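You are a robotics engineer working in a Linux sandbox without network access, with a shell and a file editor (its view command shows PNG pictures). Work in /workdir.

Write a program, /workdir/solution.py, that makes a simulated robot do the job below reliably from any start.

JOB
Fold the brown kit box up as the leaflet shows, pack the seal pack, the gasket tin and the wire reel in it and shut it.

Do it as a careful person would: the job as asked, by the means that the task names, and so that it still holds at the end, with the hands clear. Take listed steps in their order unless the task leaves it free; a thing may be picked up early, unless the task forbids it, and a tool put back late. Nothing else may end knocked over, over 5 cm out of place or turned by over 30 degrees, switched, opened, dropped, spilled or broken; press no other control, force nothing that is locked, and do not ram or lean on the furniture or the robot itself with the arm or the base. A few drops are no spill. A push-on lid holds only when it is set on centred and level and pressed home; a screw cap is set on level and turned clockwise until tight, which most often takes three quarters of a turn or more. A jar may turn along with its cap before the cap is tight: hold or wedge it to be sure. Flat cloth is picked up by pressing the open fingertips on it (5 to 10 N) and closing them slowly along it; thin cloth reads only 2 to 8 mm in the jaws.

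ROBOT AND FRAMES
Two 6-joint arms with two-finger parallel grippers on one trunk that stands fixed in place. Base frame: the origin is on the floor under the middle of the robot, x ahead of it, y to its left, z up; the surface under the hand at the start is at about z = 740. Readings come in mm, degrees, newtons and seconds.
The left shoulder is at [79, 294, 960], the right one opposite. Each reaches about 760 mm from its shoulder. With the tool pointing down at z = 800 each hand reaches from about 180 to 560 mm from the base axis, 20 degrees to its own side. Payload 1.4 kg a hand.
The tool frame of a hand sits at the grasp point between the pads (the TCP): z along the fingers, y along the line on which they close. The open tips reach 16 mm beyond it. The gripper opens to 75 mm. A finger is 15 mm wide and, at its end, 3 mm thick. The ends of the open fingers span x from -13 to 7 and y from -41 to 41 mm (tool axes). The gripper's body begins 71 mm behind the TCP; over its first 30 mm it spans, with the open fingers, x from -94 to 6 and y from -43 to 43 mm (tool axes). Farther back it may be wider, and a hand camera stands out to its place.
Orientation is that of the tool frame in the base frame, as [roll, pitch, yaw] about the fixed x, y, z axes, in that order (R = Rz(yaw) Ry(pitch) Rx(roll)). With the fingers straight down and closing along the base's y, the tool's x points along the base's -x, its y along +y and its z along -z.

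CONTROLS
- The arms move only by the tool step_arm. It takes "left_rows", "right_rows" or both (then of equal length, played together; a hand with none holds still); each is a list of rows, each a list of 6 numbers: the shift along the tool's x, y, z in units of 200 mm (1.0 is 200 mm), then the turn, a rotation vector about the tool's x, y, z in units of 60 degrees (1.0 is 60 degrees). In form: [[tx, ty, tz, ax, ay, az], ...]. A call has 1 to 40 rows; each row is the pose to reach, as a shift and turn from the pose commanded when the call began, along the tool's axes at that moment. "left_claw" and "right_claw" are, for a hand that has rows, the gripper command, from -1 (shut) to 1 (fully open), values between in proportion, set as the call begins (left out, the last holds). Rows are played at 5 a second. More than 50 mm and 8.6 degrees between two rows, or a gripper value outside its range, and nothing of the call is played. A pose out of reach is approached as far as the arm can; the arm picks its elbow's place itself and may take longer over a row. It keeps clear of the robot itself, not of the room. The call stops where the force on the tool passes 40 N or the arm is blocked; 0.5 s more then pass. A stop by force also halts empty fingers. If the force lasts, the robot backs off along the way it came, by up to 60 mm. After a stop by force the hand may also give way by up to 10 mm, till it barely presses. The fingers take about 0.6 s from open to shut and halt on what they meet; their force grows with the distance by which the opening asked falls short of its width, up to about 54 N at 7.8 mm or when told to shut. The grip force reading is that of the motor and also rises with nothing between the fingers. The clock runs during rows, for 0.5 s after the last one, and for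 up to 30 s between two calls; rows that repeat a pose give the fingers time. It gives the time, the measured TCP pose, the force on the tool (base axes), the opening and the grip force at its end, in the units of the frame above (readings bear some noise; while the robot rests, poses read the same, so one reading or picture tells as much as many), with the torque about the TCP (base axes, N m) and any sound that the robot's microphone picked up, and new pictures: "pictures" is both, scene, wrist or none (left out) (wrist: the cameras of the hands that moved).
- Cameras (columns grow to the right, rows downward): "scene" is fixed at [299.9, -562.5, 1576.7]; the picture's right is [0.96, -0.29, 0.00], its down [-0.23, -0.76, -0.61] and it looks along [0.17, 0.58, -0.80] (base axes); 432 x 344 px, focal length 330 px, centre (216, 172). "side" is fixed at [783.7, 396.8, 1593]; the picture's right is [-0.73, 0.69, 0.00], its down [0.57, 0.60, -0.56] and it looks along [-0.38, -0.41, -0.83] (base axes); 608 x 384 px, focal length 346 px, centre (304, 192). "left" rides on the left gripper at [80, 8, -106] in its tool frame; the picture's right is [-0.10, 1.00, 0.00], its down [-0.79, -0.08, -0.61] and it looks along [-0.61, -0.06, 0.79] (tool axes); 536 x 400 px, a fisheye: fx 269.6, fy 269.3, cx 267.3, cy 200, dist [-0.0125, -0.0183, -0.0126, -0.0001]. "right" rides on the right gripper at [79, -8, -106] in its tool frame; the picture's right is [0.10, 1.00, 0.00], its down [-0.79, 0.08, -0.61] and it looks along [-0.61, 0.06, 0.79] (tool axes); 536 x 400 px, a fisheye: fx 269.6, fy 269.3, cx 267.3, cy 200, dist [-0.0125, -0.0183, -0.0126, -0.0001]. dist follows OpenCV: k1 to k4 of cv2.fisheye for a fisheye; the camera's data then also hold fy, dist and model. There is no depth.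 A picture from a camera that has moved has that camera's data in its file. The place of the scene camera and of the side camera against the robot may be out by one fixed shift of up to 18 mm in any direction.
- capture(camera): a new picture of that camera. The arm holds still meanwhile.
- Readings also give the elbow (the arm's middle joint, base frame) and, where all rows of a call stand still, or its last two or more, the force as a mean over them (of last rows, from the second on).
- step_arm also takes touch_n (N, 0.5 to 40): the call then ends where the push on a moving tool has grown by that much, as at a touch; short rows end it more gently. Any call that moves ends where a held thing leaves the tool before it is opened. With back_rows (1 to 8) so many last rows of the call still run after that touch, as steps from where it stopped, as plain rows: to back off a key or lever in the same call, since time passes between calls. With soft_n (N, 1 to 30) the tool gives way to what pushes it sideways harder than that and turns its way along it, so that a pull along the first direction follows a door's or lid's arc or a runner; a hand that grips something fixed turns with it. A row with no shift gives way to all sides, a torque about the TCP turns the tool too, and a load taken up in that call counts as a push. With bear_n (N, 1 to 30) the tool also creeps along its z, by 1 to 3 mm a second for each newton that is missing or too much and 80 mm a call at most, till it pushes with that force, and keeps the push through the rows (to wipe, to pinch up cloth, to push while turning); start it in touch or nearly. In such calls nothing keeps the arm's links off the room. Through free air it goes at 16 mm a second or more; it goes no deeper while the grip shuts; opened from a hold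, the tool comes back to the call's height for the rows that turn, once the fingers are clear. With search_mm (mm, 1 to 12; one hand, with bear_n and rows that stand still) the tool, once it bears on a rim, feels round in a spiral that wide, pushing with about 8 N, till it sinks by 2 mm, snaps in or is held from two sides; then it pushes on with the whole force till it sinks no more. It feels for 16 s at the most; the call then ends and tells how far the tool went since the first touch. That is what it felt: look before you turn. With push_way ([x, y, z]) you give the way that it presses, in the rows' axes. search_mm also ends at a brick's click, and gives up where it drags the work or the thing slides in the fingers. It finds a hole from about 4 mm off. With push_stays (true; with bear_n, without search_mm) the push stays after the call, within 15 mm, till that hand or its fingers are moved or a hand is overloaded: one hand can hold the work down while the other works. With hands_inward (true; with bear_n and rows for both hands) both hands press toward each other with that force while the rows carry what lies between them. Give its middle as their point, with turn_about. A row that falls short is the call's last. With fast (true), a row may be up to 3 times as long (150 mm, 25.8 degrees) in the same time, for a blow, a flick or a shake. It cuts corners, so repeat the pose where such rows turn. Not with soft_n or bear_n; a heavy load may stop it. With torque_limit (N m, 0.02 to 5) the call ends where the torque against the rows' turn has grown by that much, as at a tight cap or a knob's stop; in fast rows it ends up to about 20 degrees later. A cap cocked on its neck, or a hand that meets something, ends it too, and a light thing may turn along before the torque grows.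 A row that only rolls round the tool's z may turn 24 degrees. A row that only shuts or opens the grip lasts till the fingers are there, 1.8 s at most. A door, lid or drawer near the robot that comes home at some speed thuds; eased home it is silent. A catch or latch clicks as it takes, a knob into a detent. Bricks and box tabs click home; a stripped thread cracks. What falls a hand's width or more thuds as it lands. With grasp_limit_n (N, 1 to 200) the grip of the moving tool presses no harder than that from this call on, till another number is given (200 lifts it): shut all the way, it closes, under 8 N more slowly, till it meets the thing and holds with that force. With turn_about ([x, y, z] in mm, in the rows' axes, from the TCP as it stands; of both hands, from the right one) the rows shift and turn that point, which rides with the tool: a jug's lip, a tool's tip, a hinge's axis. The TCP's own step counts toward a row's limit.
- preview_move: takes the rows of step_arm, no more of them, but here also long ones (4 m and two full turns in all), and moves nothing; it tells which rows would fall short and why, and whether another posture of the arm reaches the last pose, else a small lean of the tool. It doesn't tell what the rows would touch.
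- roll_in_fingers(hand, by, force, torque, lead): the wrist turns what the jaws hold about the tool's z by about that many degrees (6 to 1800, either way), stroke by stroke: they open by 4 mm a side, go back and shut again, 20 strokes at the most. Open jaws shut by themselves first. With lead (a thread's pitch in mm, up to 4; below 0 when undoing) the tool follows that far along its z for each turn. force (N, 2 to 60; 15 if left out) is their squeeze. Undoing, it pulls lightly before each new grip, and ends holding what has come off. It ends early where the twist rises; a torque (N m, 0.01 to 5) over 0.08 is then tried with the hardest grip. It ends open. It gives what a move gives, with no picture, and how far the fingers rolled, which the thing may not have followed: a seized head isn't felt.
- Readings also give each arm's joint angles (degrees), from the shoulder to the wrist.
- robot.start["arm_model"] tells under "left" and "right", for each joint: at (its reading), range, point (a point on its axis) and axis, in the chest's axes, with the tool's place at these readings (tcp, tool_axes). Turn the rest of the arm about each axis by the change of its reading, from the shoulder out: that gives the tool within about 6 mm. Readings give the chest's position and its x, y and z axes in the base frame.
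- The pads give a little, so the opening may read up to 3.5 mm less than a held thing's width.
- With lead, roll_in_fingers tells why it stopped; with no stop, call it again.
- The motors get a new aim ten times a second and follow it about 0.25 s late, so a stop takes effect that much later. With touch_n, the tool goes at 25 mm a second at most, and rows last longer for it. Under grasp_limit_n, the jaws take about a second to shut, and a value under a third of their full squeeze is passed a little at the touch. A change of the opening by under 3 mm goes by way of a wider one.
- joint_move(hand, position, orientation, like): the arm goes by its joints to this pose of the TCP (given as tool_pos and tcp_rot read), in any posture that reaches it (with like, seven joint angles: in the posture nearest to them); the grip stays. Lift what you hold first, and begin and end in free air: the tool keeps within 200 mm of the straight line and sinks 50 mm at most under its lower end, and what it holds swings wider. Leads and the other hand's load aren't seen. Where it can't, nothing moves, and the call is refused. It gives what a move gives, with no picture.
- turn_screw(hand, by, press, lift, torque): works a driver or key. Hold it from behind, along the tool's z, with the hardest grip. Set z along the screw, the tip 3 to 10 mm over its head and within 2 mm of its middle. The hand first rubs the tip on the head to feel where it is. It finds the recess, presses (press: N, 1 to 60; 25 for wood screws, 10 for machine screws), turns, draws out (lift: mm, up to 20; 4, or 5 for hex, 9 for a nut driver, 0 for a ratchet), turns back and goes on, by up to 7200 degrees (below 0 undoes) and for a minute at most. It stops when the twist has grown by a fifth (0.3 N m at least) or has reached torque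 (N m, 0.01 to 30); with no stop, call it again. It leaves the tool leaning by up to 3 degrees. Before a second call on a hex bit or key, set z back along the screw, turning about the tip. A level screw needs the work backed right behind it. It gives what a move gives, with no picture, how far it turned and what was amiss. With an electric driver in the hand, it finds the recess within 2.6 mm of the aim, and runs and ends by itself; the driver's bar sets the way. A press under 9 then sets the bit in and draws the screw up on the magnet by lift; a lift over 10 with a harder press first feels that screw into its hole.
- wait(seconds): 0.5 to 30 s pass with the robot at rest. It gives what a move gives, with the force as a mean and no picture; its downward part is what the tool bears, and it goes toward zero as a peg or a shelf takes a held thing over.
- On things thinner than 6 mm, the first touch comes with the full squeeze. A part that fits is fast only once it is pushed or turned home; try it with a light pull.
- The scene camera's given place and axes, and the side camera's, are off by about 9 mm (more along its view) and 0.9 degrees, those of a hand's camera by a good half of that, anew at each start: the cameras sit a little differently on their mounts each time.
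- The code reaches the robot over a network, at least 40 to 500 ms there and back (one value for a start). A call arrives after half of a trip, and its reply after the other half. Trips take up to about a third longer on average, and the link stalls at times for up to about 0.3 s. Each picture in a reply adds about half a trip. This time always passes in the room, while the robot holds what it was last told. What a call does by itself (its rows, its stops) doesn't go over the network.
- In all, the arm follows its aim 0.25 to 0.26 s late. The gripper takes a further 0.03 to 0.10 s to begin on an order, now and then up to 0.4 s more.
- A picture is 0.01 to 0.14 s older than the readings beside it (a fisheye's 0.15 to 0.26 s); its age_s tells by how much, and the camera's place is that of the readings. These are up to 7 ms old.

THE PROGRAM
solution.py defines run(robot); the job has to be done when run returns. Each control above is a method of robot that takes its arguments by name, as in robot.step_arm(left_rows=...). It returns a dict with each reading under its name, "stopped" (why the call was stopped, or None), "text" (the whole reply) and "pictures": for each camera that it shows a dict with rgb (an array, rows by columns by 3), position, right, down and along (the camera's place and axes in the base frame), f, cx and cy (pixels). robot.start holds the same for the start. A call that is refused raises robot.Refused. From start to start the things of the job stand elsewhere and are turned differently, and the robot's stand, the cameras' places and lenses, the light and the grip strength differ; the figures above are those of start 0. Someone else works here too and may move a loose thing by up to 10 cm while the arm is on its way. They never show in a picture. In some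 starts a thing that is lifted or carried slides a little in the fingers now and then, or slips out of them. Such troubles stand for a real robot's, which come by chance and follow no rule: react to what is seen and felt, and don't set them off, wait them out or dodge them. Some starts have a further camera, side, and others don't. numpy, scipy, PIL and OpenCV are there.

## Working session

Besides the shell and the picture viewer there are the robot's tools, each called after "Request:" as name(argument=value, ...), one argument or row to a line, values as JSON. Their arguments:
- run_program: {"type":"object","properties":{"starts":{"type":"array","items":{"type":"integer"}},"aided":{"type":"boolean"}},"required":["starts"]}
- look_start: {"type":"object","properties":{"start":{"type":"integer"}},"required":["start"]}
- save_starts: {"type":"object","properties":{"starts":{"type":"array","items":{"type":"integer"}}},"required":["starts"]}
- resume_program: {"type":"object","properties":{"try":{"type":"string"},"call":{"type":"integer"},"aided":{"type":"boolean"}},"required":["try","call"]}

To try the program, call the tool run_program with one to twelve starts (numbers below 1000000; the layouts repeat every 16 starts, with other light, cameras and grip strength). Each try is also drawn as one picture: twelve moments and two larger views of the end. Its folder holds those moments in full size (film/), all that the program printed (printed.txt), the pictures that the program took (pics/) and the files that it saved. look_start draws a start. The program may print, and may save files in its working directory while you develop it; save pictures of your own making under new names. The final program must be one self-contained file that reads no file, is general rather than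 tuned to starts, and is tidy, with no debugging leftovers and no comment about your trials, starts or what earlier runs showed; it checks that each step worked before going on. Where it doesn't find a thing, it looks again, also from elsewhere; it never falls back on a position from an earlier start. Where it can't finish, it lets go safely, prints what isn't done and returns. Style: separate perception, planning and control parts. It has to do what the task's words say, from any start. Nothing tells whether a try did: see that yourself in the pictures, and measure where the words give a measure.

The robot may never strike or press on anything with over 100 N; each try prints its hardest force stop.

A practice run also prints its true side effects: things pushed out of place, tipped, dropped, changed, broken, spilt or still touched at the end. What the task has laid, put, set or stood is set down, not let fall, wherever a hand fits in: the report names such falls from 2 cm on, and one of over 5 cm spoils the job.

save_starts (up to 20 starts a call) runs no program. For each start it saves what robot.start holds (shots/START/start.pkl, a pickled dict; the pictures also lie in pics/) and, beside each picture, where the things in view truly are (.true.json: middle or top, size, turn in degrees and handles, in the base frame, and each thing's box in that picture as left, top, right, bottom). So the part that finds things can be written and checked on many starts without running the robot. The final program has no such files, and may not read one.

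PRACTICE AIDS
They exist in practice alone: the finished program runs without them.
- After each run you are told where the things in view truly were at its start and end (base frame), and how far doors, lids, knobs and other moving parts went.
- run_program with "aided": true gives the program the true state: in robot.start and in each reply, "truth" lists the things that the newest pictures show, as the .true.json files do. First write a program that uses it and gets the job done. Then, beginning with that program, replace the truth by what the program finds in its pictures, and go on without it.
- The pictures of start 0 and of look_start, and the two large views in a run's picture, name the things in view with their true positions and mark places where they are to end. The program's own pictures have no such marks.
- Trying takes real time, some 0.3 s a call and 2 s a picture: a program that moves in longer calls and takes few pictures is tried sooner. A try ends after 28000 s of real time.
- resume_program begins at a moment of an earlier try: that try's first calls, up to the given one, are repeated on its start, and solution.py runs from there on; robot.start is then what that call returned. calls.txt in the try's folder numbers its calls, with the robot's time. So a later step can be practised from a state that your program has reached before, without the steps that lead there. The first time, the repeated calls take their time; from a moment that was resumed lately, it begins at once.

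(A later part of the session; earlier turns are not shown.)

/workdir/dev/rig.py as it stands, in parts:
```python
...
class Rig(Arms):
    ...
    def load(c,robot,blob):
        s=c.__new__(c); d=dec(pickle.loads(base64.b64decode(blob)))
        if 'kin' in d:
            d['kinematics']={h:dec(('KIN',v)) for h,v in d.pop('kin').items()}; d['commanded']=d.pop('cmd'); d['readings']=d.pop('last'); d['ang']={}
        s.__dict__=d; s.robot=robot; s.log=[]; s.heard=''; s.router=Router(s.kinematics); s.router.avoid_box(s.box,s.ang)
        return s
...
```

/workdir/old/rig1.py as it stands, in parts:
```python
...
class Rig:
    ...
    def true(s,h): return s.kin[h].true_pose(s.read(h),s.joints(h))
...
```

```bash
cd /workdir; cat src/10_geometry.py src/20_box.py src/60_arms.py; cat dev/rig.py dev/e.py dev/mk.py dev/pics.py
```

```text
import math

import cv2
import numpy as np
from scipy.ndimage import gaussian_filter1d
from scipy.optimize import least_squares
from scipy.spatial.transform import Rotation

HANDS = ("left", "right")
TABLE_Z = 740.0
X, Y, Z = np.eye(3)
TIP = np.array([3.0, 0, 16])  # between the fingertips, in the tool frame


# ---------------------------------------------------------------- geometry

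def vec(*values):
    return np.array(values, float)


def unit(v):
    v = np.asarray(v, float)
    return v / np.linalg.norm(v)


def sin(degrees):
    return math.sin(math.radians(degrees))


def cos(degrees):
    return math.cos(math.radians(degrees))


def turn(axis, degrees):
    """Rotation matrix about a unit axis."""
    x, y, z = axis
    k = np.array([[0, -z, y], [z, 0, -x], [-y, x, 0]])
    return np.eye(3) + sin(degrees) * k + (1 - cos(degrees)) * (k @ k)


def from_rotvec(degrees):
    angle = math.sqrt(degrees[0] ** 2 + degrees[1] ** 2 + degrees[2] ** 2)
    return turn(np.asarray(degrees) / angle, angle) if angle > 1e-9 else np.eye(3)


def to_rotvec(matrix):
    return Rotation.from_matrix(matrix).as_rotvec(degrees=True)


class Pose:
    """A rigid placement: position p (mm) and axes R."""

    def __init__(self, p=(0, 0, 0), R=None):
        self.p = np.array(p, float)
        self.R = np.eye(3) if R is None else R

    def __matmul__(self, other):
        return Pose(self.p + self.R @ other.p, self.R @ other.R)

    def __call__(self, points):
        return np.asarray(points, float) @ self.R.T + self.p

    def inverse(self):
        return Pose(-self.R.T @ self.p, self.R.T)

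    def shifted(self, shift):
        return Pose(self.p + shift, self.R)

    def towards(self, other, share):
        return Pose(self.p + (other.p - self.p) * share,
                    self.R @ from_rotvec(to_rotvec(self.R.T @ other.R) * share))

    def gap(self, other):
        """Distance (mm) and angle (degrees) to another pose."""
        return np.linalg.norm(other.p - self.p), np.linalg.norm(to_rotvec(self.R.T @ other.R))


class Push(Pose):
    """A tool pose at which the fingertips are to exert a force (N)."""

    def __init__(self, pose, force):
        super().__init__(pose.p, pose.R)
        self.force = np.array(force, float)


def small_pose(six):
    return Pose(six[:3], from_rotvec(six[3:6]))


def table_pose(x, y, yaw):
    return Pose((x, y, TABLE_Z), turn(Z, yaw))


def tool_axes(along, camera_side):
    """Tool axes with the fingers along one direction and the camera towards another."""
    z = unit(along)
    x = unit(np.asarray(camera_side, float) - z * np.dot(camera_side, z))
    return np.column_stack([x, np.cross(z, x), z])


class Kinematics:
    """One arm as its motors see it, and a calibrated map to where the tool truly is."""

    # prior spread of: joint zeros, sag per N m, foot of the arm, camera mount
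    SPREAD = np.array([2.5] * 6 + [0.05, 0.08, 0.08, 0.6, 0.6, 0.2] + [6] * 3 + [0.6] * 3 + [5] * 3 + [0.5] * 3)

    STIFFNESS = vec(80, 80, 80, 10, 10, 10)  # N m per radian

    def __init__(self, start, hand):
        model = start["arm_model"][hand]
        used = [i for i, axis in enumerate(model["axis"]) if np.linalg.norm(axis) > 0.5]
        chest = Pose(start["chest position"], np.array(start["chest axes"]).T)
        self.used = used
        self.home = np.array(model["at"])[used]
        self.limits = np.array(model["range"])[used]
        self.points = chest(np.array(model["point"])[used])
        self.axes = [unit(chest.R @ model["axis"][i]) for i in used]
        axes = Rotation.from_matrix(chest.R @ np.array(model["tool_axes"]).T).as_matrix()
        self.tool = Pose(chest(model["tcp"]), axes)
        self.errors = np.zeros(len(self.SPREAD))
        self.mount = Pose()
        self.tool_in_camera = Pose()

    def chain(self, joints):
        """Tool pose, and a point and the direction of each joint's axis."""
        R, t, points, axes = np.eye(3), np.zeros(3), [], []
        for point, axis, angle in zip(self.points, self.axes, joints - self.home):
            p, a = R @ point + t, R @ axis
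            step = turn(a, angle)
            R, t = step @ R, step @ (t - p) + p
            points.append(p)
            axes.append(a)
        return Pose(t, R) @ self.tool, np.array(points), np.array(axes)

    def solve(self, pose, joints=None, spare=0):
        """Joint angles for a pose, and by how much they miss it. At a limit the tool leans about its fingertips."""
        joints = np.array(self.home if joints is None else joints, float)
        low, high = self.limits[:, 0] + spare, self.limits[:, 1] - spare
        weights = np.ones(6)
        for _ in range(40):
            tool, points, axes = self.chain(joints)
            tip = tool(TIP)
            miss = np.r_[pose(TIP) - tip, 3.5 * to_rotvec(pose.R @ tool.R.T)]
            jacobian = np.vstack([np.cross(axes, tip - points).T, 200 * axes.T]) * weights[:, None]
            for _ in range(4):
                step = np.degrees(np.linalg.solve(jacobian.T @ jacobian + 30 * np.eye(6), jacobian.T @ (miss * weights)))
                held = ((joints >= high) & (step > 0)) | ((joints <= low) & (step < 0))
                if not held.any():
                    break
                jacobian[:, np.flatnonzero(held)[-1]] = 0
                jacobian[3:] *= 0.1 / weights[3]
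                weights[3:] = 0.1
            joints = np.clip(joints + step * min(1, 20 / (np.abs(step).max() + 1e-9)), low, high)
            if np.abs(step).max() < 0.02:
                break
        return joints, np.linalg.norm(miss)

    def posture(self, joints):
        """Joint angles together with the rough gravity torque on each joint."""
        tool, points, axes = self.chain(joints)
        masses = [(tool((-44, 0, -110)), 10, 6), (points[3], 12, 3), (points[2], 16, 2)]
        torques = np.zeros(6)
        for centre, weight, carried_by in masses:
            arms = centre - points[:carried_by]
            torques[:carried_by] += weight * (arms[:, 0] * axes[:carried_by, 1] - arms[:, 1] * axes[:carried_by, 0]) / 1000
        return joints, torques

    def camera_pose(self, posture, errors=None):
        errors = self.errors if errors is None else errors
        joints, torques = posture
        tool = self.chain(joints + errors[:6] + errors[6:12] * torques)[0]
        centre = Pose((400, 0, 800))
        foot = centre @ small_pose(errors[12:18]) @ centre.inverse()
        return foot @ tool @ Pose(errors[18:21]) @ self.mount @ Pose(R=from_rotvec(errors[21:24]))

    def true_pose(self, joints):
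        return self.camera_pose(self.posture(joints)) @ self.tool_in_camera

    def joints_for(self, true, joints=None):
        """Joint readings at which the tool truly has this pose, with the elbow bent and room in the wrist for a push."""
        spare = vec(2, 2, 26, 2, 2, 2)
        joints = self.solve(true, joints, spare)[0]
        for _ in range(3):
            spare[3] = 2 + max(0, self.strain(joints, getattr(true, "force", np.zeros(3)))[3])
            joints = self.solve(self.chain(joints)[0] @ self.true_pose(joints).inverse() @ true, joints, spare)[0]
        return joints

    def strain(self, joints, force):
        """How far the soft joints give way (degrees) while the tips exert a force."""
        tool, points, axes = self.chain(joints)
        return np.degrees(np.cross(axes, (tool(TIP) - points) / 1000) @ force / self.STIFFNESS)

    def force_for(self, joints, shift):
        """The force that it takes to move the tips by this much against the soft joints."""
        tool, points, axes = self.chain(joints)
        levers = np.cross(axes, tool(TIP) - points)
        return np.linalg.solve(levers.T @ (levers / self.STIFFNESS[:, None]), shift) * 1000

    def pushing(self, joints, force):
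        """The command under which the tool stays at these joints while its tips exert a force."""
        return self.chain(np.clip(joints + self.strain(joints, force), *(self.limits + (0.5, -0.5)).T))[0]

# ---------------------------------------------------------------- the box

# Box frame: origin on the table under the middle of the base; u away from the robot, v from the lid to the front wall.
CARD = 3.0
NEAR, FAR = -1, 1
FRONT, BACK = 1, -1


class Panel:
    """A stiff piece of the blank: its outline when flat, and the crease that joins it to its parent."""

    def __init__(self, parent, outline, crease=(0, 0), outward=(0, 1)):
        self.parent = parent
        self.outline = np.array([(u, v, CARD / 2) for u, v in outline])
        self.crease = vec(*crease, CARD / 2)
        self.outward = vec(*outward, 0)
        self.axis = np.cross(self.outward, Z)

    def fold(self, angle):
        R = turn(self.axis, angle)
        return Pose(self.crease - R @ self.crease, R)


def mirrored(half):
    return half + [(-u, v) for u, v in reversed(half)]


def side(s):
    return "near side" if s == NEAR else "far side"


def ear(s, t):
    return ("near " if s == NEAR else "far ") + ("front ear" if t == FRONT else "back ear")


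def wing(s):
    return "near wing" if s == NEAR else "far wing"


def make_panels():
    panels = {
        "base": Panel(None, mirrored([(86.5, -81.5), (86.5, 81.5)])),
        "front wall": Panel("base", mirrored([(86.5, 81.5), (86.5, 130.4)]), (0, 81.5), (0, 1)),
        "wall top": Panel("front wall", mirrored([(84.5, 130.4), (84.5, 137.4)]), (0, 130.4), (0, 1)),
        "inner wall": Panel("wall top", mirrored([(83.5, 137.4), (80.5, 184.5), (65, 184.5), (64, 187.3), (30, 187.3),
                                                  (29, 184.5)]), (0, 137.4), (0, 1)),
        "back wall": Panel("base", mirrored([(86.5, -130.5), (86.5, -81.5)]), (0, -81.5), (0, -1)),
        "lid": Panel("back wall", mirrored([(82, -283.5), (82, -130.5)]), (0, -130.5), (0, -1)),
        "flap": Panel("lid", mirrored([(64, -323.5), (77, -283.5)]), (0, -283.5), (0, -1)),
    }
    for s in (NEAR, FAR):
        def on_side(points):
            return [(s * u, v) for u, v in points][::s]
        panels[side(s)] = Panel("base", on_side([(86.5, -78.2), (135.5, -78.2), (135.5, 78.2), (86.5, 78.2)]),
                                (s * 86.5, 0), (s, 0))
        panels[ear(s, FRONT)] = Panel(side(s), on_side([(89, 78.2), (133.5, 78.2), (133.5, 117.5), (123, 137.3),
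                                                        (89, 137.3)]), (0, 78.2), (0, 1))
        panels[ear(s, BACK)] = Panel(side(s), on_side([(89, -135.5), (123, -135.5), (133.3, -114), (133.3, -78.2),
                                                       (89, -78.2)]), (0, -78.2), (0, -1))
        panels[wing(s)] = Panel("lid", on_side([(82, -275.8), (121.7, -260.7), (121.7, -183.5), (112.5, -164.7),
                                                (103.5, -151.9), (94.7, -143.6), (82, -137.2)]), (s * 82, 0), (s, 0))
    return panels


PANELS = make_panels()


def panel_pose(name, angles):
    """Takes points of the flat blank to where they are in the box frame at these crease angles."""
    panel = PANELS[name]
    if panel.parent is None:
        return Pose()
    return panel_pose(panel.parent, angles) @ panel.fold(angles.get(name, 0))


# ---------------------------------------------------------------- control: the arms

class Arms:
    """Moves the tools along true poses, and tells where they are and what the cameras see."""

    def __init__(self, robot):
        self.robot = robot
        self.readings = robot.start
        self.kinematics = {hand: Kinematics(robot.start, hand) for hand in HANDS}
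        self.router = Router(self.kinematics)
        self.commanded = {hand: self.read(hand) for hand in HANDS}
        self.heard = ""
        for hand, kinematics in self.kinematics.items():
            kinematics.mount = self.read(hand).inverse() @ Camera(robot.start["pictures"][hand]).pose
            kinematics.tool_in_camera = kinematics.mount.inverse()

    def call(self, control, **arguments):
        reply = getattr(self.robot, control)(**arguments)
        if "left_tool_pos" in reply:
            self.readings = reply
        self.heard += reply["text"]
        return reply

    def read(self, hand):
        axes = Rotation.from_euler("xyz", self.readings[hand + "_tcp_rot"], degrees=True).as_matrix()
        return Pose(self.readings[hand + "_tool_pos"], axes)

    def joints(self, hand):
        kinematics = self.kinematics[hand]
        return kinematics.solve(self.read(hand), np.array(self.readings[hand + "_joint angles"])[kinematics.used])[0]

    def tool(self, hand):
        return self.kinematics[hand].true_pose(self.joints(hand))

    def opening(self, hand):
        return self.readings[hand + "_gripper_width"]

    def wait(self, seconds):
        self.call("wait", seconds=seconds)

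    def look(self, name):
        picture = self.call("capture", camera=name)["pictures"][name]
        if name not in HANDS:
            return Camera(picture)
        kinematics = self.kinematics[name]
        return Camera(picture, kinematics.camera_pose(kinematics.posture(self.joints(name))))

    def follow(self, paths, openings=None, step=30, hold=0, **options):
        """Straight moves through lists of poses, both hands in time with each other; False if cut short."""
        length = max(len(path) for path in paths.values())
        commands = {}
        for hand, path in paths.items():
            kinematics, joints = self.kinematics[hand], self.joints(hand)
            commands[hand] = []
            for pose in path:
                joints = kinematics.joints_for(pose, joints)
                commands[hand].append(kinematics.pushing(joints, getattr(pose, "force", np.zeros(3))))
            commands[hand] = commands[hand] or [self.commanded[hand]]
            commands[hand] += commands[hand][-1:] * (max(length, 1) - len(commands[hand]))
        return self.play(commands, openings or {}, step, hold, options)

    def travel(self, goals, openings=None, hold=1):
        """Brings hands to poses (None: to rest) along free paths."""
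        openings = openings or {}
        now = {hand: self.joints(hand) for hand in HANDS}
        goals = {hand: self.router.rest(hand) if pose is None else self.kinematics[hand].joints_for(pose)
                 for hand, pose in goals.items()}
        widest = {hand: max(self.opening(hand), openings.get(hand, 0)) for hand in HANDS}
        plan = self.router.plan(now, goals, widest)
        commands = {hand: [self.kinematics[hand].chain(joints)[0] for joints in plan[hand][1:]] for hand in goals}
        return self.play(commands, openings, 48, hold, {})

    def play(self, commands, openings, step, hold, options):
        rows = {hand: [] for hand in commands}
        last = {hand: self.commanded[hand] for hand in commands}
        for poses in zip(*commands.values()):
            poses = dict(zip(commands, poses))
            count = max(math.ceil(max(np.divide(last[hand].gap(poses[hand]), (step, 8.4)))) for hand in poses) or 1
            for hand in poses:
                rows[hand] += [last[hand].towards(poses[hand], (k + 1) / count) for k in range(count)]
            last = poses
        rows = {hand: path + path[-1:] * hold for hand, path in rows.items()}
        for first in range(0, len(next(iter(rows.values()))), 40):
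            arguments = dict(options)
            for hand, path in rows.items():
                moves = [self.commanded[hand].inverse() @ pose for pose in path[first:first + 40]]
                arguments[hand + "_rows"] = [np.r_[m.p / 200, to_rotvec(m.R) / 60].tolist() for m in moves]
                if hand in openings:
                    arguments[hand + "_claw"] = float(np.clip(openings[hand] / 37.5 - 1, -1, 1))
            reply = self.call("step_arm", **arguments)
            short = [hand for hand in rows if reply["stopped"] or f"{hand} hand out of reach" in reply["text"]]
            for hand, path in rows.items():
                self.commanded[hand] = self.read(hand) if hand in short else path[first:first + 40][-1]
            if short:
                return False
        return True



import pickle, time, base64, io, sys
np.set_printoptions(precision=1, suppress=True, linewidth=170)
TN={'right side':'near side','left side':'far side','right front ear':'near front ear','left front ear':'far front ear','right back ear':'near back ear','left back ear':'far back ear','front wall':'front wall','wall top':'wall top','inner wall':'inner wall','back wall':'back wall','lid':'lid','lid flap':'flap','right lid wing':'near wing','left lid wing':'far wing'}
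AB=dict(zip(TN.values(),'nS fS nFE fFE nBE fBE FW WT IW BW LID FL nW fW'.split()))
class _P(pickle.Pickler):
    def persistent_id(s,o): return ('cls',o.__name__) if isinstance(o,type) and globals().get(o.__name__) is o and o.__module__==__name__ else None
class _U(pickle.Unpickler):
    def persistent_load(s,p): return globals()[p[1]]
def enc(v):
    if isinstance(v,Pose): return ('POSE',v.p,v.R)
    if isinstance(v,Kinematics): return ('KIN',{k:enc(x) for k,x in v.__dict__.items()})
    if isinstance(v,dict): return {k:enc(x) for k,x in v.items() if k!='pictures'}
    return v
def dec(v):
    if isinstance(v,tuple) and v and isinstance(v[0],str):
        if v[0]=='POSE': return Pose(v[1],v[2])
        if v[0]=='KIN': k=Kinematics.__new__(Kinematics); k.__dict__=dec(v[1]); return k
    if isinstance(v,dict): return {k:dec(x) for k,x in v.items()}
    return v
class Rig(Arms):
    def __init__(s,robot):
        s.truth={}; s.calls=0; s.log=[]; s.ang={}; s.note(robot.start); Arms.__init__(s,robot)
    def save(s,name):
        pickle.dump(enc({k:v for k,v in s.__dict__.items() if k not in('robot','log','router','heard')}),open(f'state_{name}.pkl','wb')); print('saved',name,'at call',s.calls)
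    @classmethod
    def load(c,robot,blob):
        s=c.__new__(c); d=dec(pickle.loads(base64.b64decode(blob)))
        if 'kin' in d:
            d['kinematics']={h:dec(('KIN',v)) for h,v in d.pop('kin').items()}; d['commanded']=d.pop('cmd'); d['readings']=d.pop('last'); d['ang']={}
        s.__dict__=d; s.robot=robot; s.log=[]; s.heard=''; s.router=Router(s.kinematics); s.router.avoid_box(s.box,s.ang)
        return s
    def note(s,rep):
        for t in rep.get('truth') or []:
            s.truth[t['name']]=dict(t,call=s.calls)
            if t['name'][14:] in TN: s.ang[TN[t['name'][14:]]]=t['now']
    def call(s,control,**kw):
        s.calls+=1; rep=Arms.call(s,control,**kw); s.note(rep)
        if control!='capture':
            extra=[l[:150] for l in rep['text'].split('\n') if not l.startswith(('left_','right_','chest','clock','left joints','right joints','stops so far'))]
            if extra: print('  #',s.calls,extra)
        else:
            c=kw['camera']; s.log.append(dict(call=s.calls,cam=c,pic=rep['pictures'][c],tools={h:enc(s.tool(h)) for h in HANDS},w={h:s.opening(h) for h in HANDS},pose=enc(s.kinematics[c].camera_pose(s.kinematics[c].posture(s.joints(c)))) if c in HANDS else None,truth=dict(s.truth),ang=dict(s.ang),box=enc(getattr(s,'box',None))))
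        return rep
    def dump(s): pickle.dump(s.log,open('log.pkl','wb'))
    def st(s,h,pt=(3,0,16)):
        T=s.box.inverse()@s.tool(h)
        return f"{h[0]} tip{T(pt)} F{s.box.R.T@np.array(s.readings[h+'_contact_force'])}"
    def angles(s):
        b=s.truth['brown kit box']; out=[]
        for k,v in TN.items():
            t=s.truth.get('brown kit box '+k)
            if t and abs(t['now'])>1.4 and (t['call']>=s.peeked and abs(t['now']-getattr(s,'shown',{}).get(v,0))>.9): out.append(f"{AB[v]}={t['now']:.0f}"); s.shown=dict(getattr(s,'shown',{}),**{v:t['now']})
        return ' '.join(out)+f" box{b['centre'][0]:.0f},{b['centre'][1]:.0f},{b['yaw']%360-180:.0f}"+(f" t{b['tilt']}" if b['tilt'] else '')
    def peek(s,label='',cams=('side',)):
        s.peeked=s.calls+1
        for c in cams: s.look(c)
        print(f'[{s.calls}]',label,s.angles()); s.router.avoid_box(s.box,s.ang)
def at(g,tip,along,side,pt=(3,0,16),F=None):
    R=tool_axes(along,side); T=g.box@Pose(np.array(tip,float)-R@np.array(pt,float),R)
    return T if F is None else Push(T,g.box.R@np.array(F,float))
def tbox(g):
    b=g.truth['brown kit box']; return table_pose(b['centre'][0],b['centre'][1],b['yaw']%360-180)
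def retruth(g): g.box=g.off@tbox(g); g.router.avoid_box(g.box,g.ang)
def setoff(g): g.off=g.box@tbox(g).inverse()
def run(robot):
    g=Rig.load(robot,STATE); retruth(g); g.ang['back wall']=22
    H=Hold(g,'left',(0,30),(.08,-.45,-1),(-1,0,0),16)
    g.follow({'right':[g.tool('right').shifted(vec(0,-75,0))]}); g.peek(); squeeze_flap(g); g.save('a')
    g.follow({'left':H.up(70)},step=12); g.peek(); retruth(g)
    H=Hold(g,'left',(0,89),(.08,-.55,-1),(-1,0,0),14); H.p[2]=0
    g.follow({'left':[H.pose(70).shifted(10*Y),H.pose(10).shifted(5*Y)]+H.down()},step=15); g.peek(); retruth(g); g.save('b')
    shut(g)
    g.dump()
import sys,glob,base64
# mk.py exp.py [state.pkl]
s=''.join(open(f).read() for f in sorted(glob.glob('/workdir/src/*.py')))+open('/workdir/dev/rig.py').read()+open('/workdir/dev/man.py').read()
if len(sys.argv)>2: s+='\nSTATE=%r\n'%base64.b64encode(open(sys.argv[2],'rb').read())
open('/workdir/solution.py','w').write(s+open(sys.argv[1]).read())
import sys,pickle,glob
from PIL import Image
# pics.py run cols scale call... (call numbers as printed by the rig)
L={e['call']:e for e in pickle.load(open(glob.glob(f'/workdir/runs/{sys.argv[1]}_*/log.pkl')[0],'rb'))}
cols,sc=int(sys.argv[2]),float(sys.argv[3]); ims=[]
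for c in sys.argv[4:]:
    c,*crop=c.split(':'); im=Image.fromarray(L[int(c)]['pic']['rgb']); k=sc
    if L[int(c)]['cam']=='side' and not crop: crop=['150,110,450,340']; k=sc*1.78
    if crop: im=im.crop(tuple(map(int,crop[0].split(','))))
    ims.append(im.resize((int(im.width*k),int(im.height*k)),Image.LANCZOS))
W=max(i.width for i in ims); H=max(i.height for i in ims)
M=Image.new('RGB',(W*cols,H*((len(ims)+cols-1)//cols)))
for i,im in enumerate(ims): M.paste(im,((i%cols)*W,(i//cols)*H))
M.save('/workdir/v/a.png')
```

```bash
cd /workdir; tail -60 runs/042_start12/printed.txt; python3 dev/pics.py 042 3 0.9 396 397 398 400 401 402
```

```text
[355]  BW=16 LID=21 box427,42,0
  # 357 ['right hand out of reach, approached as far as the arm can: row 3 (row 3: joint 5 at its end (1 is at the shoulder); short by 6.0 mm and 0.0 degrees)']
[359] in  box427,42,0
52.0 [361] 52 LID=24 FL=97 box427,42,0
41.9 [363] 42 LID=27 FL=113 box427,42,0
29.2 [365] 30 LID=34 FL=133 box427,42,0
13.7 [367] 16 FL=154 box427,42,0
[372] free LID=21 FL=94 box427,42,0
saved a at call 372
[374]   box426,43,0
[376]   box426,43,0
saved b at call 376
[378]  BW=17 LID=22 box427,51,0
r tip[   0.1 -150.    36.7] F[ 0.5 -0.4  0.1] [382] -150 BW=30 LID=31 box426,51,0 t3
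r tip[   2.  -116.8   40.4] F[-0.5 -3.2  1.4] [386] -118 BW=47 LID=51 box427,51,0
r tip[  1.  -99.4  44.7] F[-1.3 -2.9  3.5] [390] -100 BW=60 LID=49 box427,51,0
r tip[  0.1 -77.3  44.9] F[-0.9 -3.9  2. ] [394] -83 BW=87 LID=29 box427,51,0
saved c at call 394
r tip[ -2.2 -79.1  35.1] F[-0.6 -2.1  3.2] [398] 62 LID=44 box426,51,0
r tip[ -2.5 -80.3  37.4] F[-2. -5.  5.] [402] 54 BW=91 LID=40 nW=86 box426,51,0
r tip[ -3.4 -83.7  40.6] F[-3.  -8.   6.4] [406] 46 nBE=92 box426,51,0
r tip[ -3.7 -86.8  44.7] F[ -1.  -11.7   9.2] [410] 38 nBE=98 fBE=98 box427,51,0
r tip[ -4.2 -89.5  49.5] F[ -2.9 -13.5  12.2] [414] 30 nBE=105 fBE=105 nW=85 box427,51,0
r tip[ -4.1 -91.8  54.8] F[ -4.2 -12.5  12. ] [418] 23 nBE=108 fBE=108 box427,51,0
[423] press nBE=109 fBE=109 nW=82 box427,51,0
[427] off nBE=92 fBE=92 BW=78 LID=39 box426,51,-1 t4
[431] wait  box426,51,-1 t3
[435] wait  box426,51,-1 t2
[439] wait  box426,51,-1 t1
```

View /workdir/v/a.png

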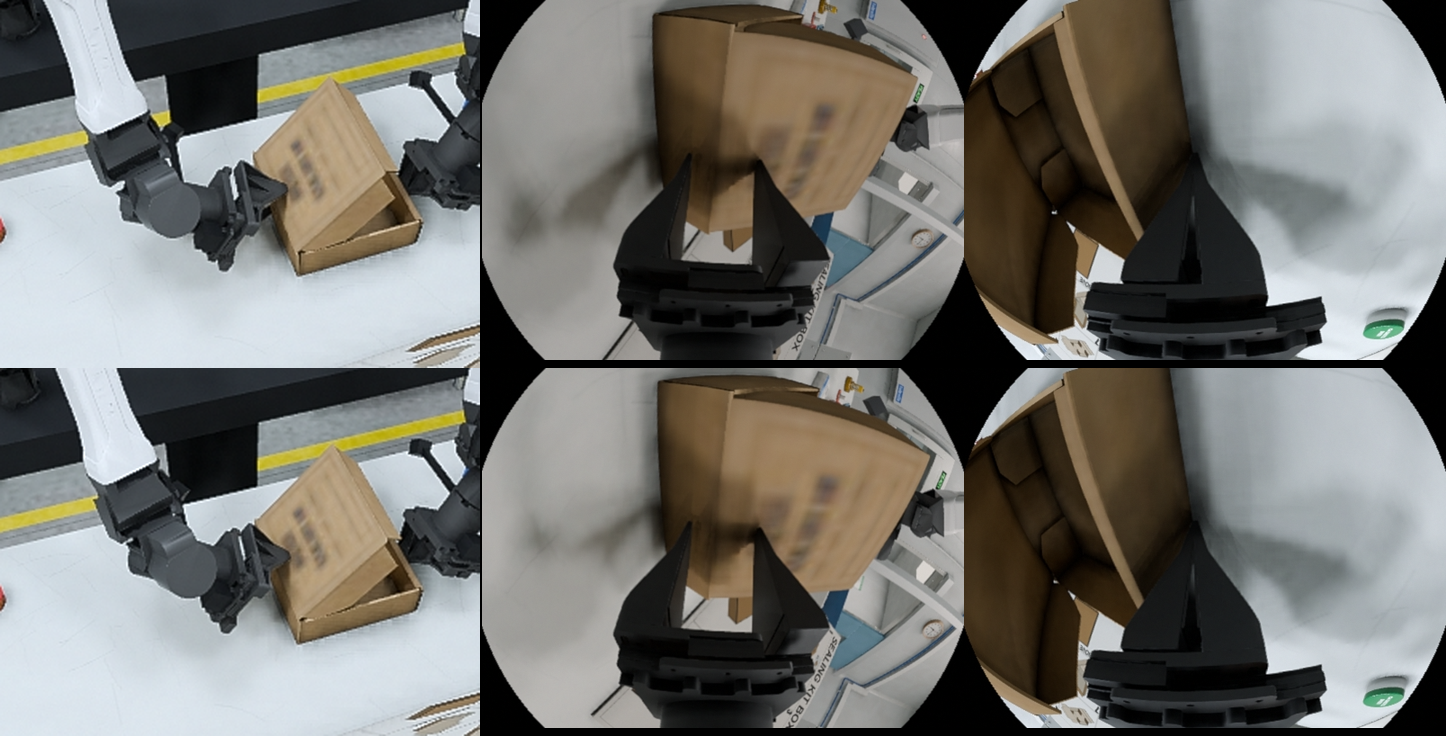

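```bash
cd /workdir; cat src/30_camera.py src/35_flat.py src/40_plan.py; cat dev/lib.py
```

```text
# ---------------------------------------------------------------- perception

class Camera:
    """A picture with its lens and its place."""

    def __init__(self, picture, pose=None):
        self.rgb = picture["rgb"].astype(np.float32)
        axes = np.column_stack([picture["right"], picture["down"], picture["along"]])
        self.pose = pose or Pose(picture["position"], Rotation.from_matrix(axes).as_matrix())
        self.focal = vec(picture["f"], picture.get("fy", picture["f"]))
        self.centre = vec(picture["cx"], picture["cy"])
        self.fisheye = picture["dist"] if picture.get("model") == "fisheye" else None

    def _stretch(self, angle):
        k, a2 = self.fisheye, angle * angle
        return 1 + a2 * (k[0] + a2 * (k[1] + a2 * (k[2] + a2 * k[3])))

    def project(self, points, pose=None):
        pose = pose or self.pose
        local = (points - pose.p) @ pose.R
        if self.fisheye is None:
            return local[..., :2] / np.maximum(local[..., 2:], 1e-3) * self.focal + self.centre
        radius = np.hypot(local[..., 0], local[..., 1]) + 1e-9
        angle = np.minimum(np.arctan2(radius, local[..., 2]), 1.35)
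        return local[..., :2] * (angle * self._stretch(angle) / radius)[..., None] * self.focal + self.centre

    def local_rays(self, pixels):
        m = (np.asarray(pixels, float) - self.centre) / self.focal
        radius = np.linalg.norm(m, axis=-1) + 1e-9
        angle = np.arctan(radius)
        if self.fisheye is not None:
            for _ in range(12):
                angle = np.minimum(radius / self._stretch(angle), 1.4)
        return np.concatenate([m * (np.sin(angle) / radius)[..., None], np.cos(angle)[..., None]], -1)

    def on_level(self, pixels, z):
        rays = self.local_rays(pixels) @ self.pose.R.T
        return self.pose.p + rays * ((z - self.pose.p[2]) / rays[..., 2])[..., None]

    def sees(self, pixels, margin=6):
        rows, columns = self.rgb.shape[:2]
        inside = ((pixels > margin) & (pixels < (columns - margin, rows - margin))).all(-1)
        if self.fisheye is not None:
            inside &= np.linalg.norm(pixels - self.centre, axis=-1) < 260 - margin
        return inside


def sample(image, pixels):
    """Interpolated values of an image at an array of pixel positions."""
    flat = pixels.reshape(-1, 2).astype(np.float32)
    grid = np.vstack([flat, np.zeros((-len(flat) % 1024, 2), np.float32)]).reshape(-1, 1024, 2)
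    values = cv2.remap(image, grid[..., 0], grid[..., 1], cv2.INTER_LINEAR)
    return values.reshape((-1,) + image.shape[2:])[:len(flat)].reshape(pixels.shape[:-1] + image.shape[2:])


FINGERTIPS = np.array([[5.5, -39, 16], [5.5, 39, 16]])


def find_fingertip(brightness, near):
    """Pixel of the point of a dark finger that reaches up the picture, or None."""
    x0, y0 = int(near[0]) - 32, int(near[1]) - 30
    window = cv2.resize(brightness[y0:y0 + 72, x0:x0 + 64], None, fx=4, fy=4, interpolation=cv2.INTER_CUBIC)
    dark = np.percentile(window[-40:], 10)
    labels = cv2.connectedComponents((window < dark + 35).astype(np.uint8))[1]
    if not labels[-1].any():
        return None
    ys, xs = np.nonzero(labels == np.bincount(labels[-1][labels[-1] > 0]).argmax())
    top = ys.min()
    column = xs[ys == top][0]
    if top < 12 or top > 240 or column < 10:
        return None
    behind = np.median(window[max(0, top - 24):top - 6, column - 10:column + 10])
    labels = cv2.connectedComponents((window[top - 10:top + 30] < (dark + behind) / 2).astype(np.uint8))[1]
    label = labels[-1, int(xs[ys == top + 29].mean())]
    ys, xs = np.nonzero(labels == label)
    if label == 0 or behind < dark + 50 or np.ptp(xs) > 70:
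        return None
    return vec(x0 + (xs[ys < ys.min() + 8].mean() + 0.5) / 4 - 0.5, y0 + (top - 10 + ys.min()) / 4 - 0.5)


def locate_tool(cameras, mount):
    """The tool's pose in the frame of its camera, from the open fingertips in its pictures."""
    camera, tips = cameras[0], []
    for near in camera.project(FINGERTIPS, mount):
        found = [find_fingertip(c.rgb.max(-1), near) for c in cameras]
        found = [pixel for pixel in found if pixel is not None]
        if not found:
            return None
        tips.append(np.median(found, 0))

    def misfit(d):
        return np.r_[(camera.project(FINGERTIPS, mount @ small_pose(d)) - tips).ravel() / 0.3, d[:3] / 6, d[3:] / 0.5]

    return (mount @ small_pose(least_squares(misfit, np.zeros(6)).x)).inverse()


HALF=[(0,-323.5),(64,-323.5),(77,-283.5),None,(82,-275.8),(121.7,-260.7),(121.7,-183.5),(112.5,-164.7),(103.5,-151.9),(94.7,-143.6),(84,-138.2),
      None,(89,-135.5),(123,-135.5),(133.3,-114),(133.3,-78),None,(135.5,-78),(135.5,78),None,(133.5,78),(133.5,117.5),(123,137.3),(89,137.3),None,(83.5,137),(80.5,184.5),(65,184.5),None,(64,187.3),(30,187.3),None,(29,184.5),(0,184.5)]
def outline(step=6):
    P=[];N=[]
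    for a,b in zip(HALF[:-1],HALF[1:]):
        if a is None or b is None: continue
        a=np.array(a,float); b=np.array(b,float); L=np.linalg.norm(b-a)
        d=(b-a)/L; n=np.array([d[1],-d[0]])
        for t in np.linspace(3,L-3,max(2,int(L/step))):
            for m in (1,-1): P.append((a+d*t)*[m,1]); N.append(n*[m,1])
    return np.c_[np.array(P),np.full(len(P),3.)],np.c_[np.array(N),np.zeros(len(P))]
def flat_edges(cam,pose,reach):
    P,N=outline()
    im=cam.rgb; ch=im[...,0]-im[...,2]; lum=im.mean(-1)
    uv=cam.project(P,pose); T=np.cross(N,Z); t=cam.project(P+T,pose)-uv; t/=np.linalg.norm(t,axis=1)[:,None]+1e-9
    n=np.c_[t[:,1],-t[:,0]]; n*=np.sign(((cam.project(P+N,pose)-uv)*n).sum(1))[:,None]
    s=np.arange(-reach-4,reach+4.01,.5); pts=uv[:,None]+s[None,:,None]*n[:,None]
    prof=sum(sample(ch,pts+k*t[:,None]) for k in (-1.5,0,1.5))/3; L=sample(lum,pts)
    g=-gaussian_filter1d(prof,2,axis=1,order=1); g[:,:8]=0; g[:,-9:]=0
    i=g.argmax(1).clip(8,len(s)-10); r=np.arange(len(P)); a,b,c=g[r,i-1],g[r,i],g[r,i+1]
    off=s[i]+.5*np.clip(.5*(a-c)/(a-2*b+c-1e-6),-1,1)
    ok=(b>3)&(L[r,i+8]>.7*L[r,i-8])&(prof[r,i-8]-prof[r,i+8]>20)&cam.sees(uv)
    return P[ok],(uv+off[:,None]*n)[ok],n[ok]
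def fit_flat(cam,pose):
    for reach in (30,20,12,8,4,3,3):
        P,e,n=flat_edges(cam,pose,reach)
        if len(P)<30: return None
        f=lambda d: np.r_[((cam.project(P,pose@small_pose(d))-e)*n).sum(1),d[:3]/10,d[3:]/3]
        r=least_squares(f,np.zeros(6),loss='cauchy',f_scale=reach/4); pose=pose@small_pose(r.x)
    good=np.abs(r.fun[:-6])<1.2
    if good.sum()<50 or good.mean()<.75: return None
    return pose,P[good],e[good],n[good]
def calibrate(kins,views,blank):
    """views: (hand, posture, cam). blank: x,y,yaw"""
    data=[]
    for h,post,cam in views:
        f=fit_flat(cam,table_pose(*blank).inverse()@kins[h].camera_pose(post))
        if f is None: print('bad view',h); continue
        pose,P,e,n=f
        g=lambda d: ((cam.project(P,pose@small_pose(d))-e)*n).sum(1)
        J=np.array([(g(d*.01)-g(d*0))/.01 for d in np.eye(6)]).T
        cov=np.linalg.inv(J.T@J/1.2**2+np.eye(6)*1e-3)
        A=np.zeros((6,6)); A[:3,:3]=np.eye(3)*.4; A[3:,3:]=np.eye(3)*.08
        data.append((h,post,pose,np.linalg.cholesky(np.linalg.inv(cov+A@A)).T))
    n=len(Kinematics.SPREAD)
    def f(y):
        B=table_pose(*(blank+y[-3:]*[20,20,5])).inverse(); E={h:y[i*n:i*n+n]*Kinematics.SPREAD for i,h in enumerate(HANDS)}; out=[y]
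        for h,post,pose,W in data:
            d=pose.inverse()@B@kins[h].camera_pose(post,E[h]); out.append(W@np.r_[d.p,to_rotvec(d.R)])
        return np.concatenate(out)
    r=least_squares(f,np.zeros(2*n+3),loss='soft_l1',f_scale=2,max_nfev=15)
    for i,h in enumerate(HANDS): kins[h].errors=r.x[i*n:i*n+n]*Kinematics.SPREAD
    print('calib',len(data),'rms',np.sqrt(np.mean(r.fun[2*n+3:]**2)).round(2))
    return blank+r.x[-3:]*[20,20,5]

# ---------------------------------------------------------------- planning: free paths

def hand_spheres(opening):
    """Spheres (x, y, z, radius) in the tool frame that cover a hand."""
    spheres = [(x, y, -86, 19) for x in (-79, -44, -9) for y in (-28, 0, 28)]
    spheres += [(-44, 0, z, 31) for z in (-118, -145, -175)]
    spheres += [(x, 0, -122, 9) for x in (0, 20, 40, 60)] + [(83, 0, -117, 20)]
    for sign in (-1, 1):
        spheres += [(x, sign * (opening / 2 + 12), -64, 13) for x in (-84, -64, -44, -24, -4)]
        for height, radius in ((3, 3), (10, 4), (20, 5), (32, 6), (46, 8), (60, 9)):
            for x in np.linspace(6 - radius, min(6 - radius, radius - 0.87 * height), 1 + height // 15):
                spheres.append((x, sign * (opening / 2 + 0.8 * radius), 16 - height, radius))
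    return np.array(spheres, float)


def distance_to_block(points, low, high):
    outside = np.maximum(np.maximum(low - points, points - high), 0)
    return np.sqrt((outside * outside).sum(-1))


class Router:
    """Finds joint paths on which the arms keep clear of each other, their stand, the table and the box."""

    STAND = (vec(-100, -415, 830), vec(202, 415, 896))
    MARGIN = 14

    def __init__(self, kinematics):
        self.kinematics = kinematics
        self.blocks = []

    def avoid_box(self, pose, angles):
        self.blocks = []
        for name, panel in PANELS.items():
            low, high = panel.outline.min(0) - (0, 0, CARD / 2), panel.outline.max(0) + (0, 0, CARD / 2)
            self.blocks.append(((pose @ panel_pose(name, angles)).inverse(), low, high))

    def rest(self, hand):
        """Joints that hold a hand up on its own side."""
        y = 250 if hand == "left" else -250
        return self.kinematics[hand].solve(Pose((370, y, 930), tool_axes((0.25, 0, -1), -X)))[0]

    def body(self, hand, joints, spheres):
        kinematics = self.kinematics[hand]
        read, points, axes = kinematics.chain(joints)
        true = kinematics.true_pose(joints)
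        points = points + true.p - read.p
        wrist = true((-44, 0, -166))
        motor = axes[4] * np.sign(axes[4] @ (points[4] - wrist))
        arm = [wrist + motor * 45, wrist + motor * 68] + [points[3] + (points[2] - points[3]) * k / 7 for k in range(8)]
        return np.vstack([true(spheres[:, :3]), arm]), np.r_[spheres[:, 3], 35, 35, 44, [37] * 7]

    def room(self, body):
        """Clearance of an arm from the table, the stand and the box."""
        centres, radii = body
        gaps = [centres[:, 2] - TABLE_Z - CARD, distance_to_block(centres, *self.STAND)]
        gaps += [distance_to_block(frame(centres), low, high) for frame, low, high in self.blocks]
        return (np.min(gaps, 0) - radii).min()

    @staticmethod
    def apart(a, b):
        return (np.linalg.norm(a[0][:, None] - b[0], axis=-1) - a[1][:, None] - b[1]).min()

    def raised(self, hand, joints, height):
        """Joints with the tool this much higher, leaning outwards where the wrist needs it."""
        kinematics = self.kinematics[hand]
        tool, _, axes = kinematics.chain(joints)
        for lean in (0, 10, 20, 30):
            higher, miss = kinematics.solve(Pose(tool.p + height * Z, turn(axes[3], -lean) @ tool.R), joints)
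            if miss < 1:
                break
        return higher

    def route(self, hand, start, goal, height, by_rest=False):
        """Joint angles in steps of at most 5 degrees."""
        stops = [start, goal]
        if height:
            tops = [self.kinematics[hand].chain(q)[0].p[2] for q in stops]
            stops[1:1] = [self.raised(hand, q, max(0, min(tops) + height - top)) for q, top in zip(stops, tops)]
        if by_rest:
            stops.insert(len(stops) // 2, self.rest(hand))
        path = [start]
        for a, b in zip(stops, stops[1:]):
            steps = max(math.ceil((np.abs(b - a) * (1.3, 1.3, 1.3, 1, 1, 0.7)).max() / 5), 1)
            path += [a + (b - a) * k / steps for k in range(1, steps + 1)]
        return path

    def plan(self, now, goals, openings):
        """Equally long joint paths for both arms; an arm without a goal stays."""
        spheres = {hand: hand_spheres(openings[hand]) for hand in HANDS}
        routes = {}
        for hand in HANDS:
            options = [(0, False), (50, False), (110, False), (180, False), (80, True), (180, True)]
            paths = (self.route(hand, now[hand], goals[hand], *o) for o in options) if hand in goals else [[now[hand]]]
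            scored = []
            for path in paths:
                bodies = [self.body(hand, joints, spheres[hand]) for joints in path]
                rooms = [self.room(body) for body in bodies]
                scored.append((min(rooms) - min(self.MARGIN, rooms[0], rooms[-1]), path, bodies))
            best = max(score for score, _, _ in scored)
            routes[hand] = [(path, bodies) for score, path, bodies in scored if score >= min(best, -1)]
        choices = []
        for left, left_bodies in routes["left"]:
            for right, right_bodies in routes["right"]:
                steps, gap = self.interleave(left_bodies, right_bodies)
                plan = {"left": [left[i] for i, _ in steps], "right": [right[j] for _, j in steps]}
                choices.append((min(gap, -1), -len(steps), plan))
                if gap >= -1:
                    break
            if choices[-1][0] >= -1:
                break
        return max(choices, key=lambda choice: choice[:2])[2]

    def interleave(self, left, right):
        """Steps through two paths, one arm waiting for the other where needed, and the clearance that is missing."""
        gaps = np.array([[self.apart(a, b) for b in right] for a in left])
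        gaps -= min(2 * self.MARGIN, gaps[0, 0], gaps[-1, -1])
        cost = np.full((len(left) + 1, len(right) + 1), np.inf)
        cost[0, 0] = 0
        for i in range(len(left)):
            for j in range(len(right)):
                cost[i + 1, j + 1] = 1 + min(gaps[i, j], 0) ** 2 + min(cost[i, j], cost[i, j + 1], cost[i + 1, j])
        steps = [(len(left) - 1, len(right) - 1)]
        while steps[0] != (0, 0):
            i, j = steps[0]
            steps.insert(0, min([(i - 1, j - 1), (i - 1, j), (i, j - 1)], key=lambda s: cost[s[0] + 1, s[1] + 1]))
        return steps, min(gaps[step] for step in steps)


import glob
for f in sorted(glob.glob('/workdir/src/*.py'))+['/workdir/dev/rig.py','/workdir/dev/audit.py']: exec(compile(open(f).read(),f,'exec'))
def start(i): return pickle.load(open(f'/workdir/shots/{i}/start.pkl','rb'))
KIN={h:Kinematics(start(12),h) for h in HANDS}; BOX=table_pose(430,20,0)
def chk(label,states,n=4,skip=(),box=None):
    B=box or BOX
    print(label,worst([audit(KIN,B,{h:(B@T,w) for h,(T,w) in st.items()},ang,skip) for st,ang in states],n))
def chk2(label,states,n=4,skip=()):
    print(label,worst([audit(KIN,BOX@B,{h:(BOX@T,w) for h,(T,w) in st.items()},ang,skip) for st,ang,B in states],n))
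RT=Router(KIN)
def G(tip,along,cam,F=(0,0,0),pt=TIP): return Push(grip(tip,along,cam,pt),F)
def arm(h,T,w,B,q=None):
    k=KIN[h]; q=k.joints_for(Push(B@T,B.R@getattr(T,'force',np.zeros(3))),q); qc=q+k.strain(q,B.R@getattr(T,'force',np.zeros(3))); sp=hand_spheres(w)
    return q,RT.body(h,q,sp),RT.body(h,qc,sp)
def apart(L,R,B=BOX,wl=0,wr=0):
    a=arm('left',L,wl,B); b=arm('right',R,wr,B); return round(RT.apart(a[1],b[1])),round(RT.apart(a[2],b[2]))
def room(h,T,w,B,ang=None,fingers=False):
    q,b,bc=arm(h,T,w,B); RT.blocks=[]
    if ang is not None: RT.avoid_box(B,ang)
    sp=hand_spheres(w); keep=np.r_[(sp[:,2]<-50)|fingers,np.ones(10,bool)]
    stand=(distance_to_block(bc[0],*RT.STAND)-bc[1]).min()
    return round(RT.room((b[0][keep],b[1][keep]))),round(stand),round((B@T).gap(KIN[h].chain(q)[0])[1])
```

```bash
cd /workdir; python3 dev/pics.py 042 3 2.2 392:270,150,430,300 400:270,150,430,300 416:270,150,430,300 393:170,0,410,150 401:170,0,410,150 417:170,0,410,150; python3 -c "
from PIL import Image
im=Image.open('v/a.png'); print(im.size)"
```

```text
(1584, 660)
```

View /workdir/v/a.png

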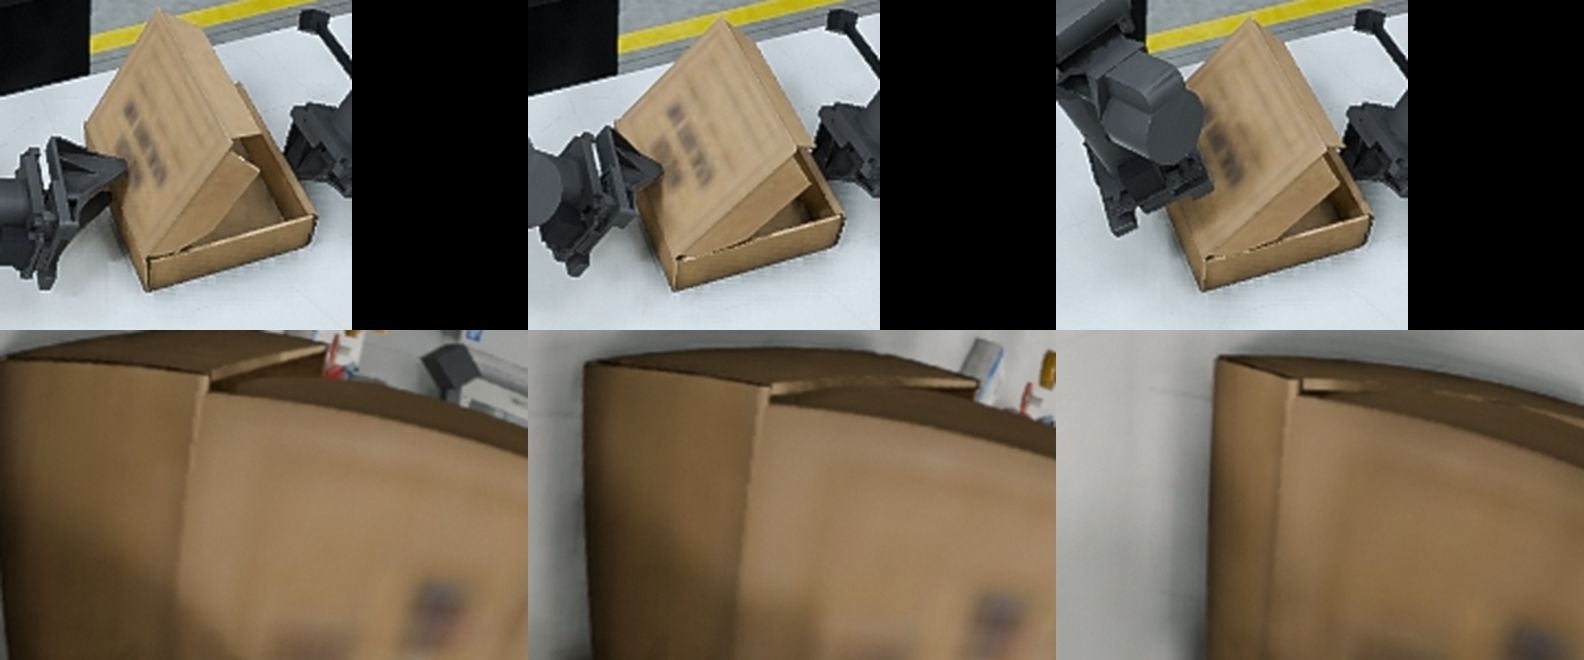

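```bash
cd /workdir
python3 - <<'E'
import json,glob
d=json.load(open(glob.glob('/workdir/shots/12/**/*side*.true.json',recursive=True)[0]))
for t in (d if isinstance(d,list) else d.get('things',d)):
    if 'kit' in t['name']: print({k:v for k,v in t.items() if k not in('box',)})
E
cat runs/038_start12/printed.txt | tail -22
```

```text
{'name': 'brown kit box', 'centre': [424.0, 27.0, 741.0], 'size': [173.0, 163.0, 3.0], 'yaw': -175.0, 'tilt': 0, 'foot_top_z': [740.0, 743.0]}
{'name': 'brown kit box inside', 'top': [425.0, 25.0, 743.0], 'size': [146.0, 126.0], 'yaw': -175.0}
{'name': 'brown kit box right back ear', 'centre': [322.0, -88.0, 741.0], 'handles': [[328.0, -108.0, 741.0]], 'moves': 'turns', 'axis': [-1.0, -0.08, 0.0], 'pivot': [319.0, -60.0, 741.0], 'now': 0.0, 'shut_open': [90.0, 0.0]}
{'name': 'brown kit box right side', 'centre': [314.0, 18.0, 741.0], 'moves': 'turns', 'axis': [-0.08, 1.0, 0.0], 'pivot': [338.0, 20.0, 741.0], 'now': 0.0, 'shut_open': [90.0, 0.0]}
{'name': 'brown kit box right lid wing', 'centre': [341.0, -191.0, 741.0], 'handles': [[328.0, -203.0, 741.0]], 'moves': 'turns', 'axis': [-0.08, 1.0, 0.0], 'pivot': [360.0, -186.0, 741.0], 'now': 0.0, 'shut_open': [90.0, 0.0]}
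{'name': 'brown kit box back wall', 'centre': [433.0, -79.0, 741.0], 'moves': 'turns', 'axis': [-1.0, -0.08, 0.0], 'pivot': [431.0, -54.0, 741.0], 'now': -0.0, 'shut_open': [90.0, 0.0]}
{'name': 'brown kit box right front ear', 'centre': [305.0, 125.0, 741.0], 'handles': [[307.0, 148.0, 741.0]], 'moves': 'turns', 'axis': [1.0, 0.08, 0.0], 'pivot': [307.0, 96.0, 741.0], 'now': -0.0, 'shut_open': [90.0, 0.0]}
{'name': 'brown kit box lid', 'centre': [441.0, -180.0, 741.0], 'moves': 'turns', 'axis': [-1.0, -0.08, 0.0], 'pivot': [435.0, -103.0, 741.0], 'now': 0.0, 'shut_open': [90.0, 0.0]}
{'name': 'brown kit box front wall', 'centre': [416.0, 133.0, 741.0], 'moves': 'turns', 'axis': [1.0, 0.08, 0.0], 'pivot': [418.0, 108.0, 741.0], 'now': -0.0, 'shut_open': [90.0, 0.0]}
[273] top fS=90 fBE=156 WT=83 IW=96 box427,44,2
[277] free fS=92 fBE=92 box427,44,2
[283] top nBE=155 box427,44,2
[287] free nS=91 nBE=90 box427,44,2
2.6
[293] up BW=68 LID=41 FL=-14 box427,44,3
[298] free BW=30 LID=23 box427,44,3
saved a at call 298
2.1 [302] pinch LID=22 nW=27 box428,44,3
[304] 90 LID=18 nW=87 box428,44,3
r tip[ -64.  -181.7  127.6] F[-0.2  1.1 -0.3] [ -54.8 -184.9  127. ] [307] top nW=151 box423,44,-2
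[312] free nW=87 box427,43,1
1.9 [316] pinch  box427,43,1
[318] 90 LID=30 fW=89 box429,42,2
r tip[  46.6 -191.9  119.8] F[ 1.1 -1.6  1.2] [  57.4 -188.1  126. ] [321] top LID=36 fW=139 box425,41,-1
[326] free BW=28 fW=81 box427,41,0
saved b at call 326
```

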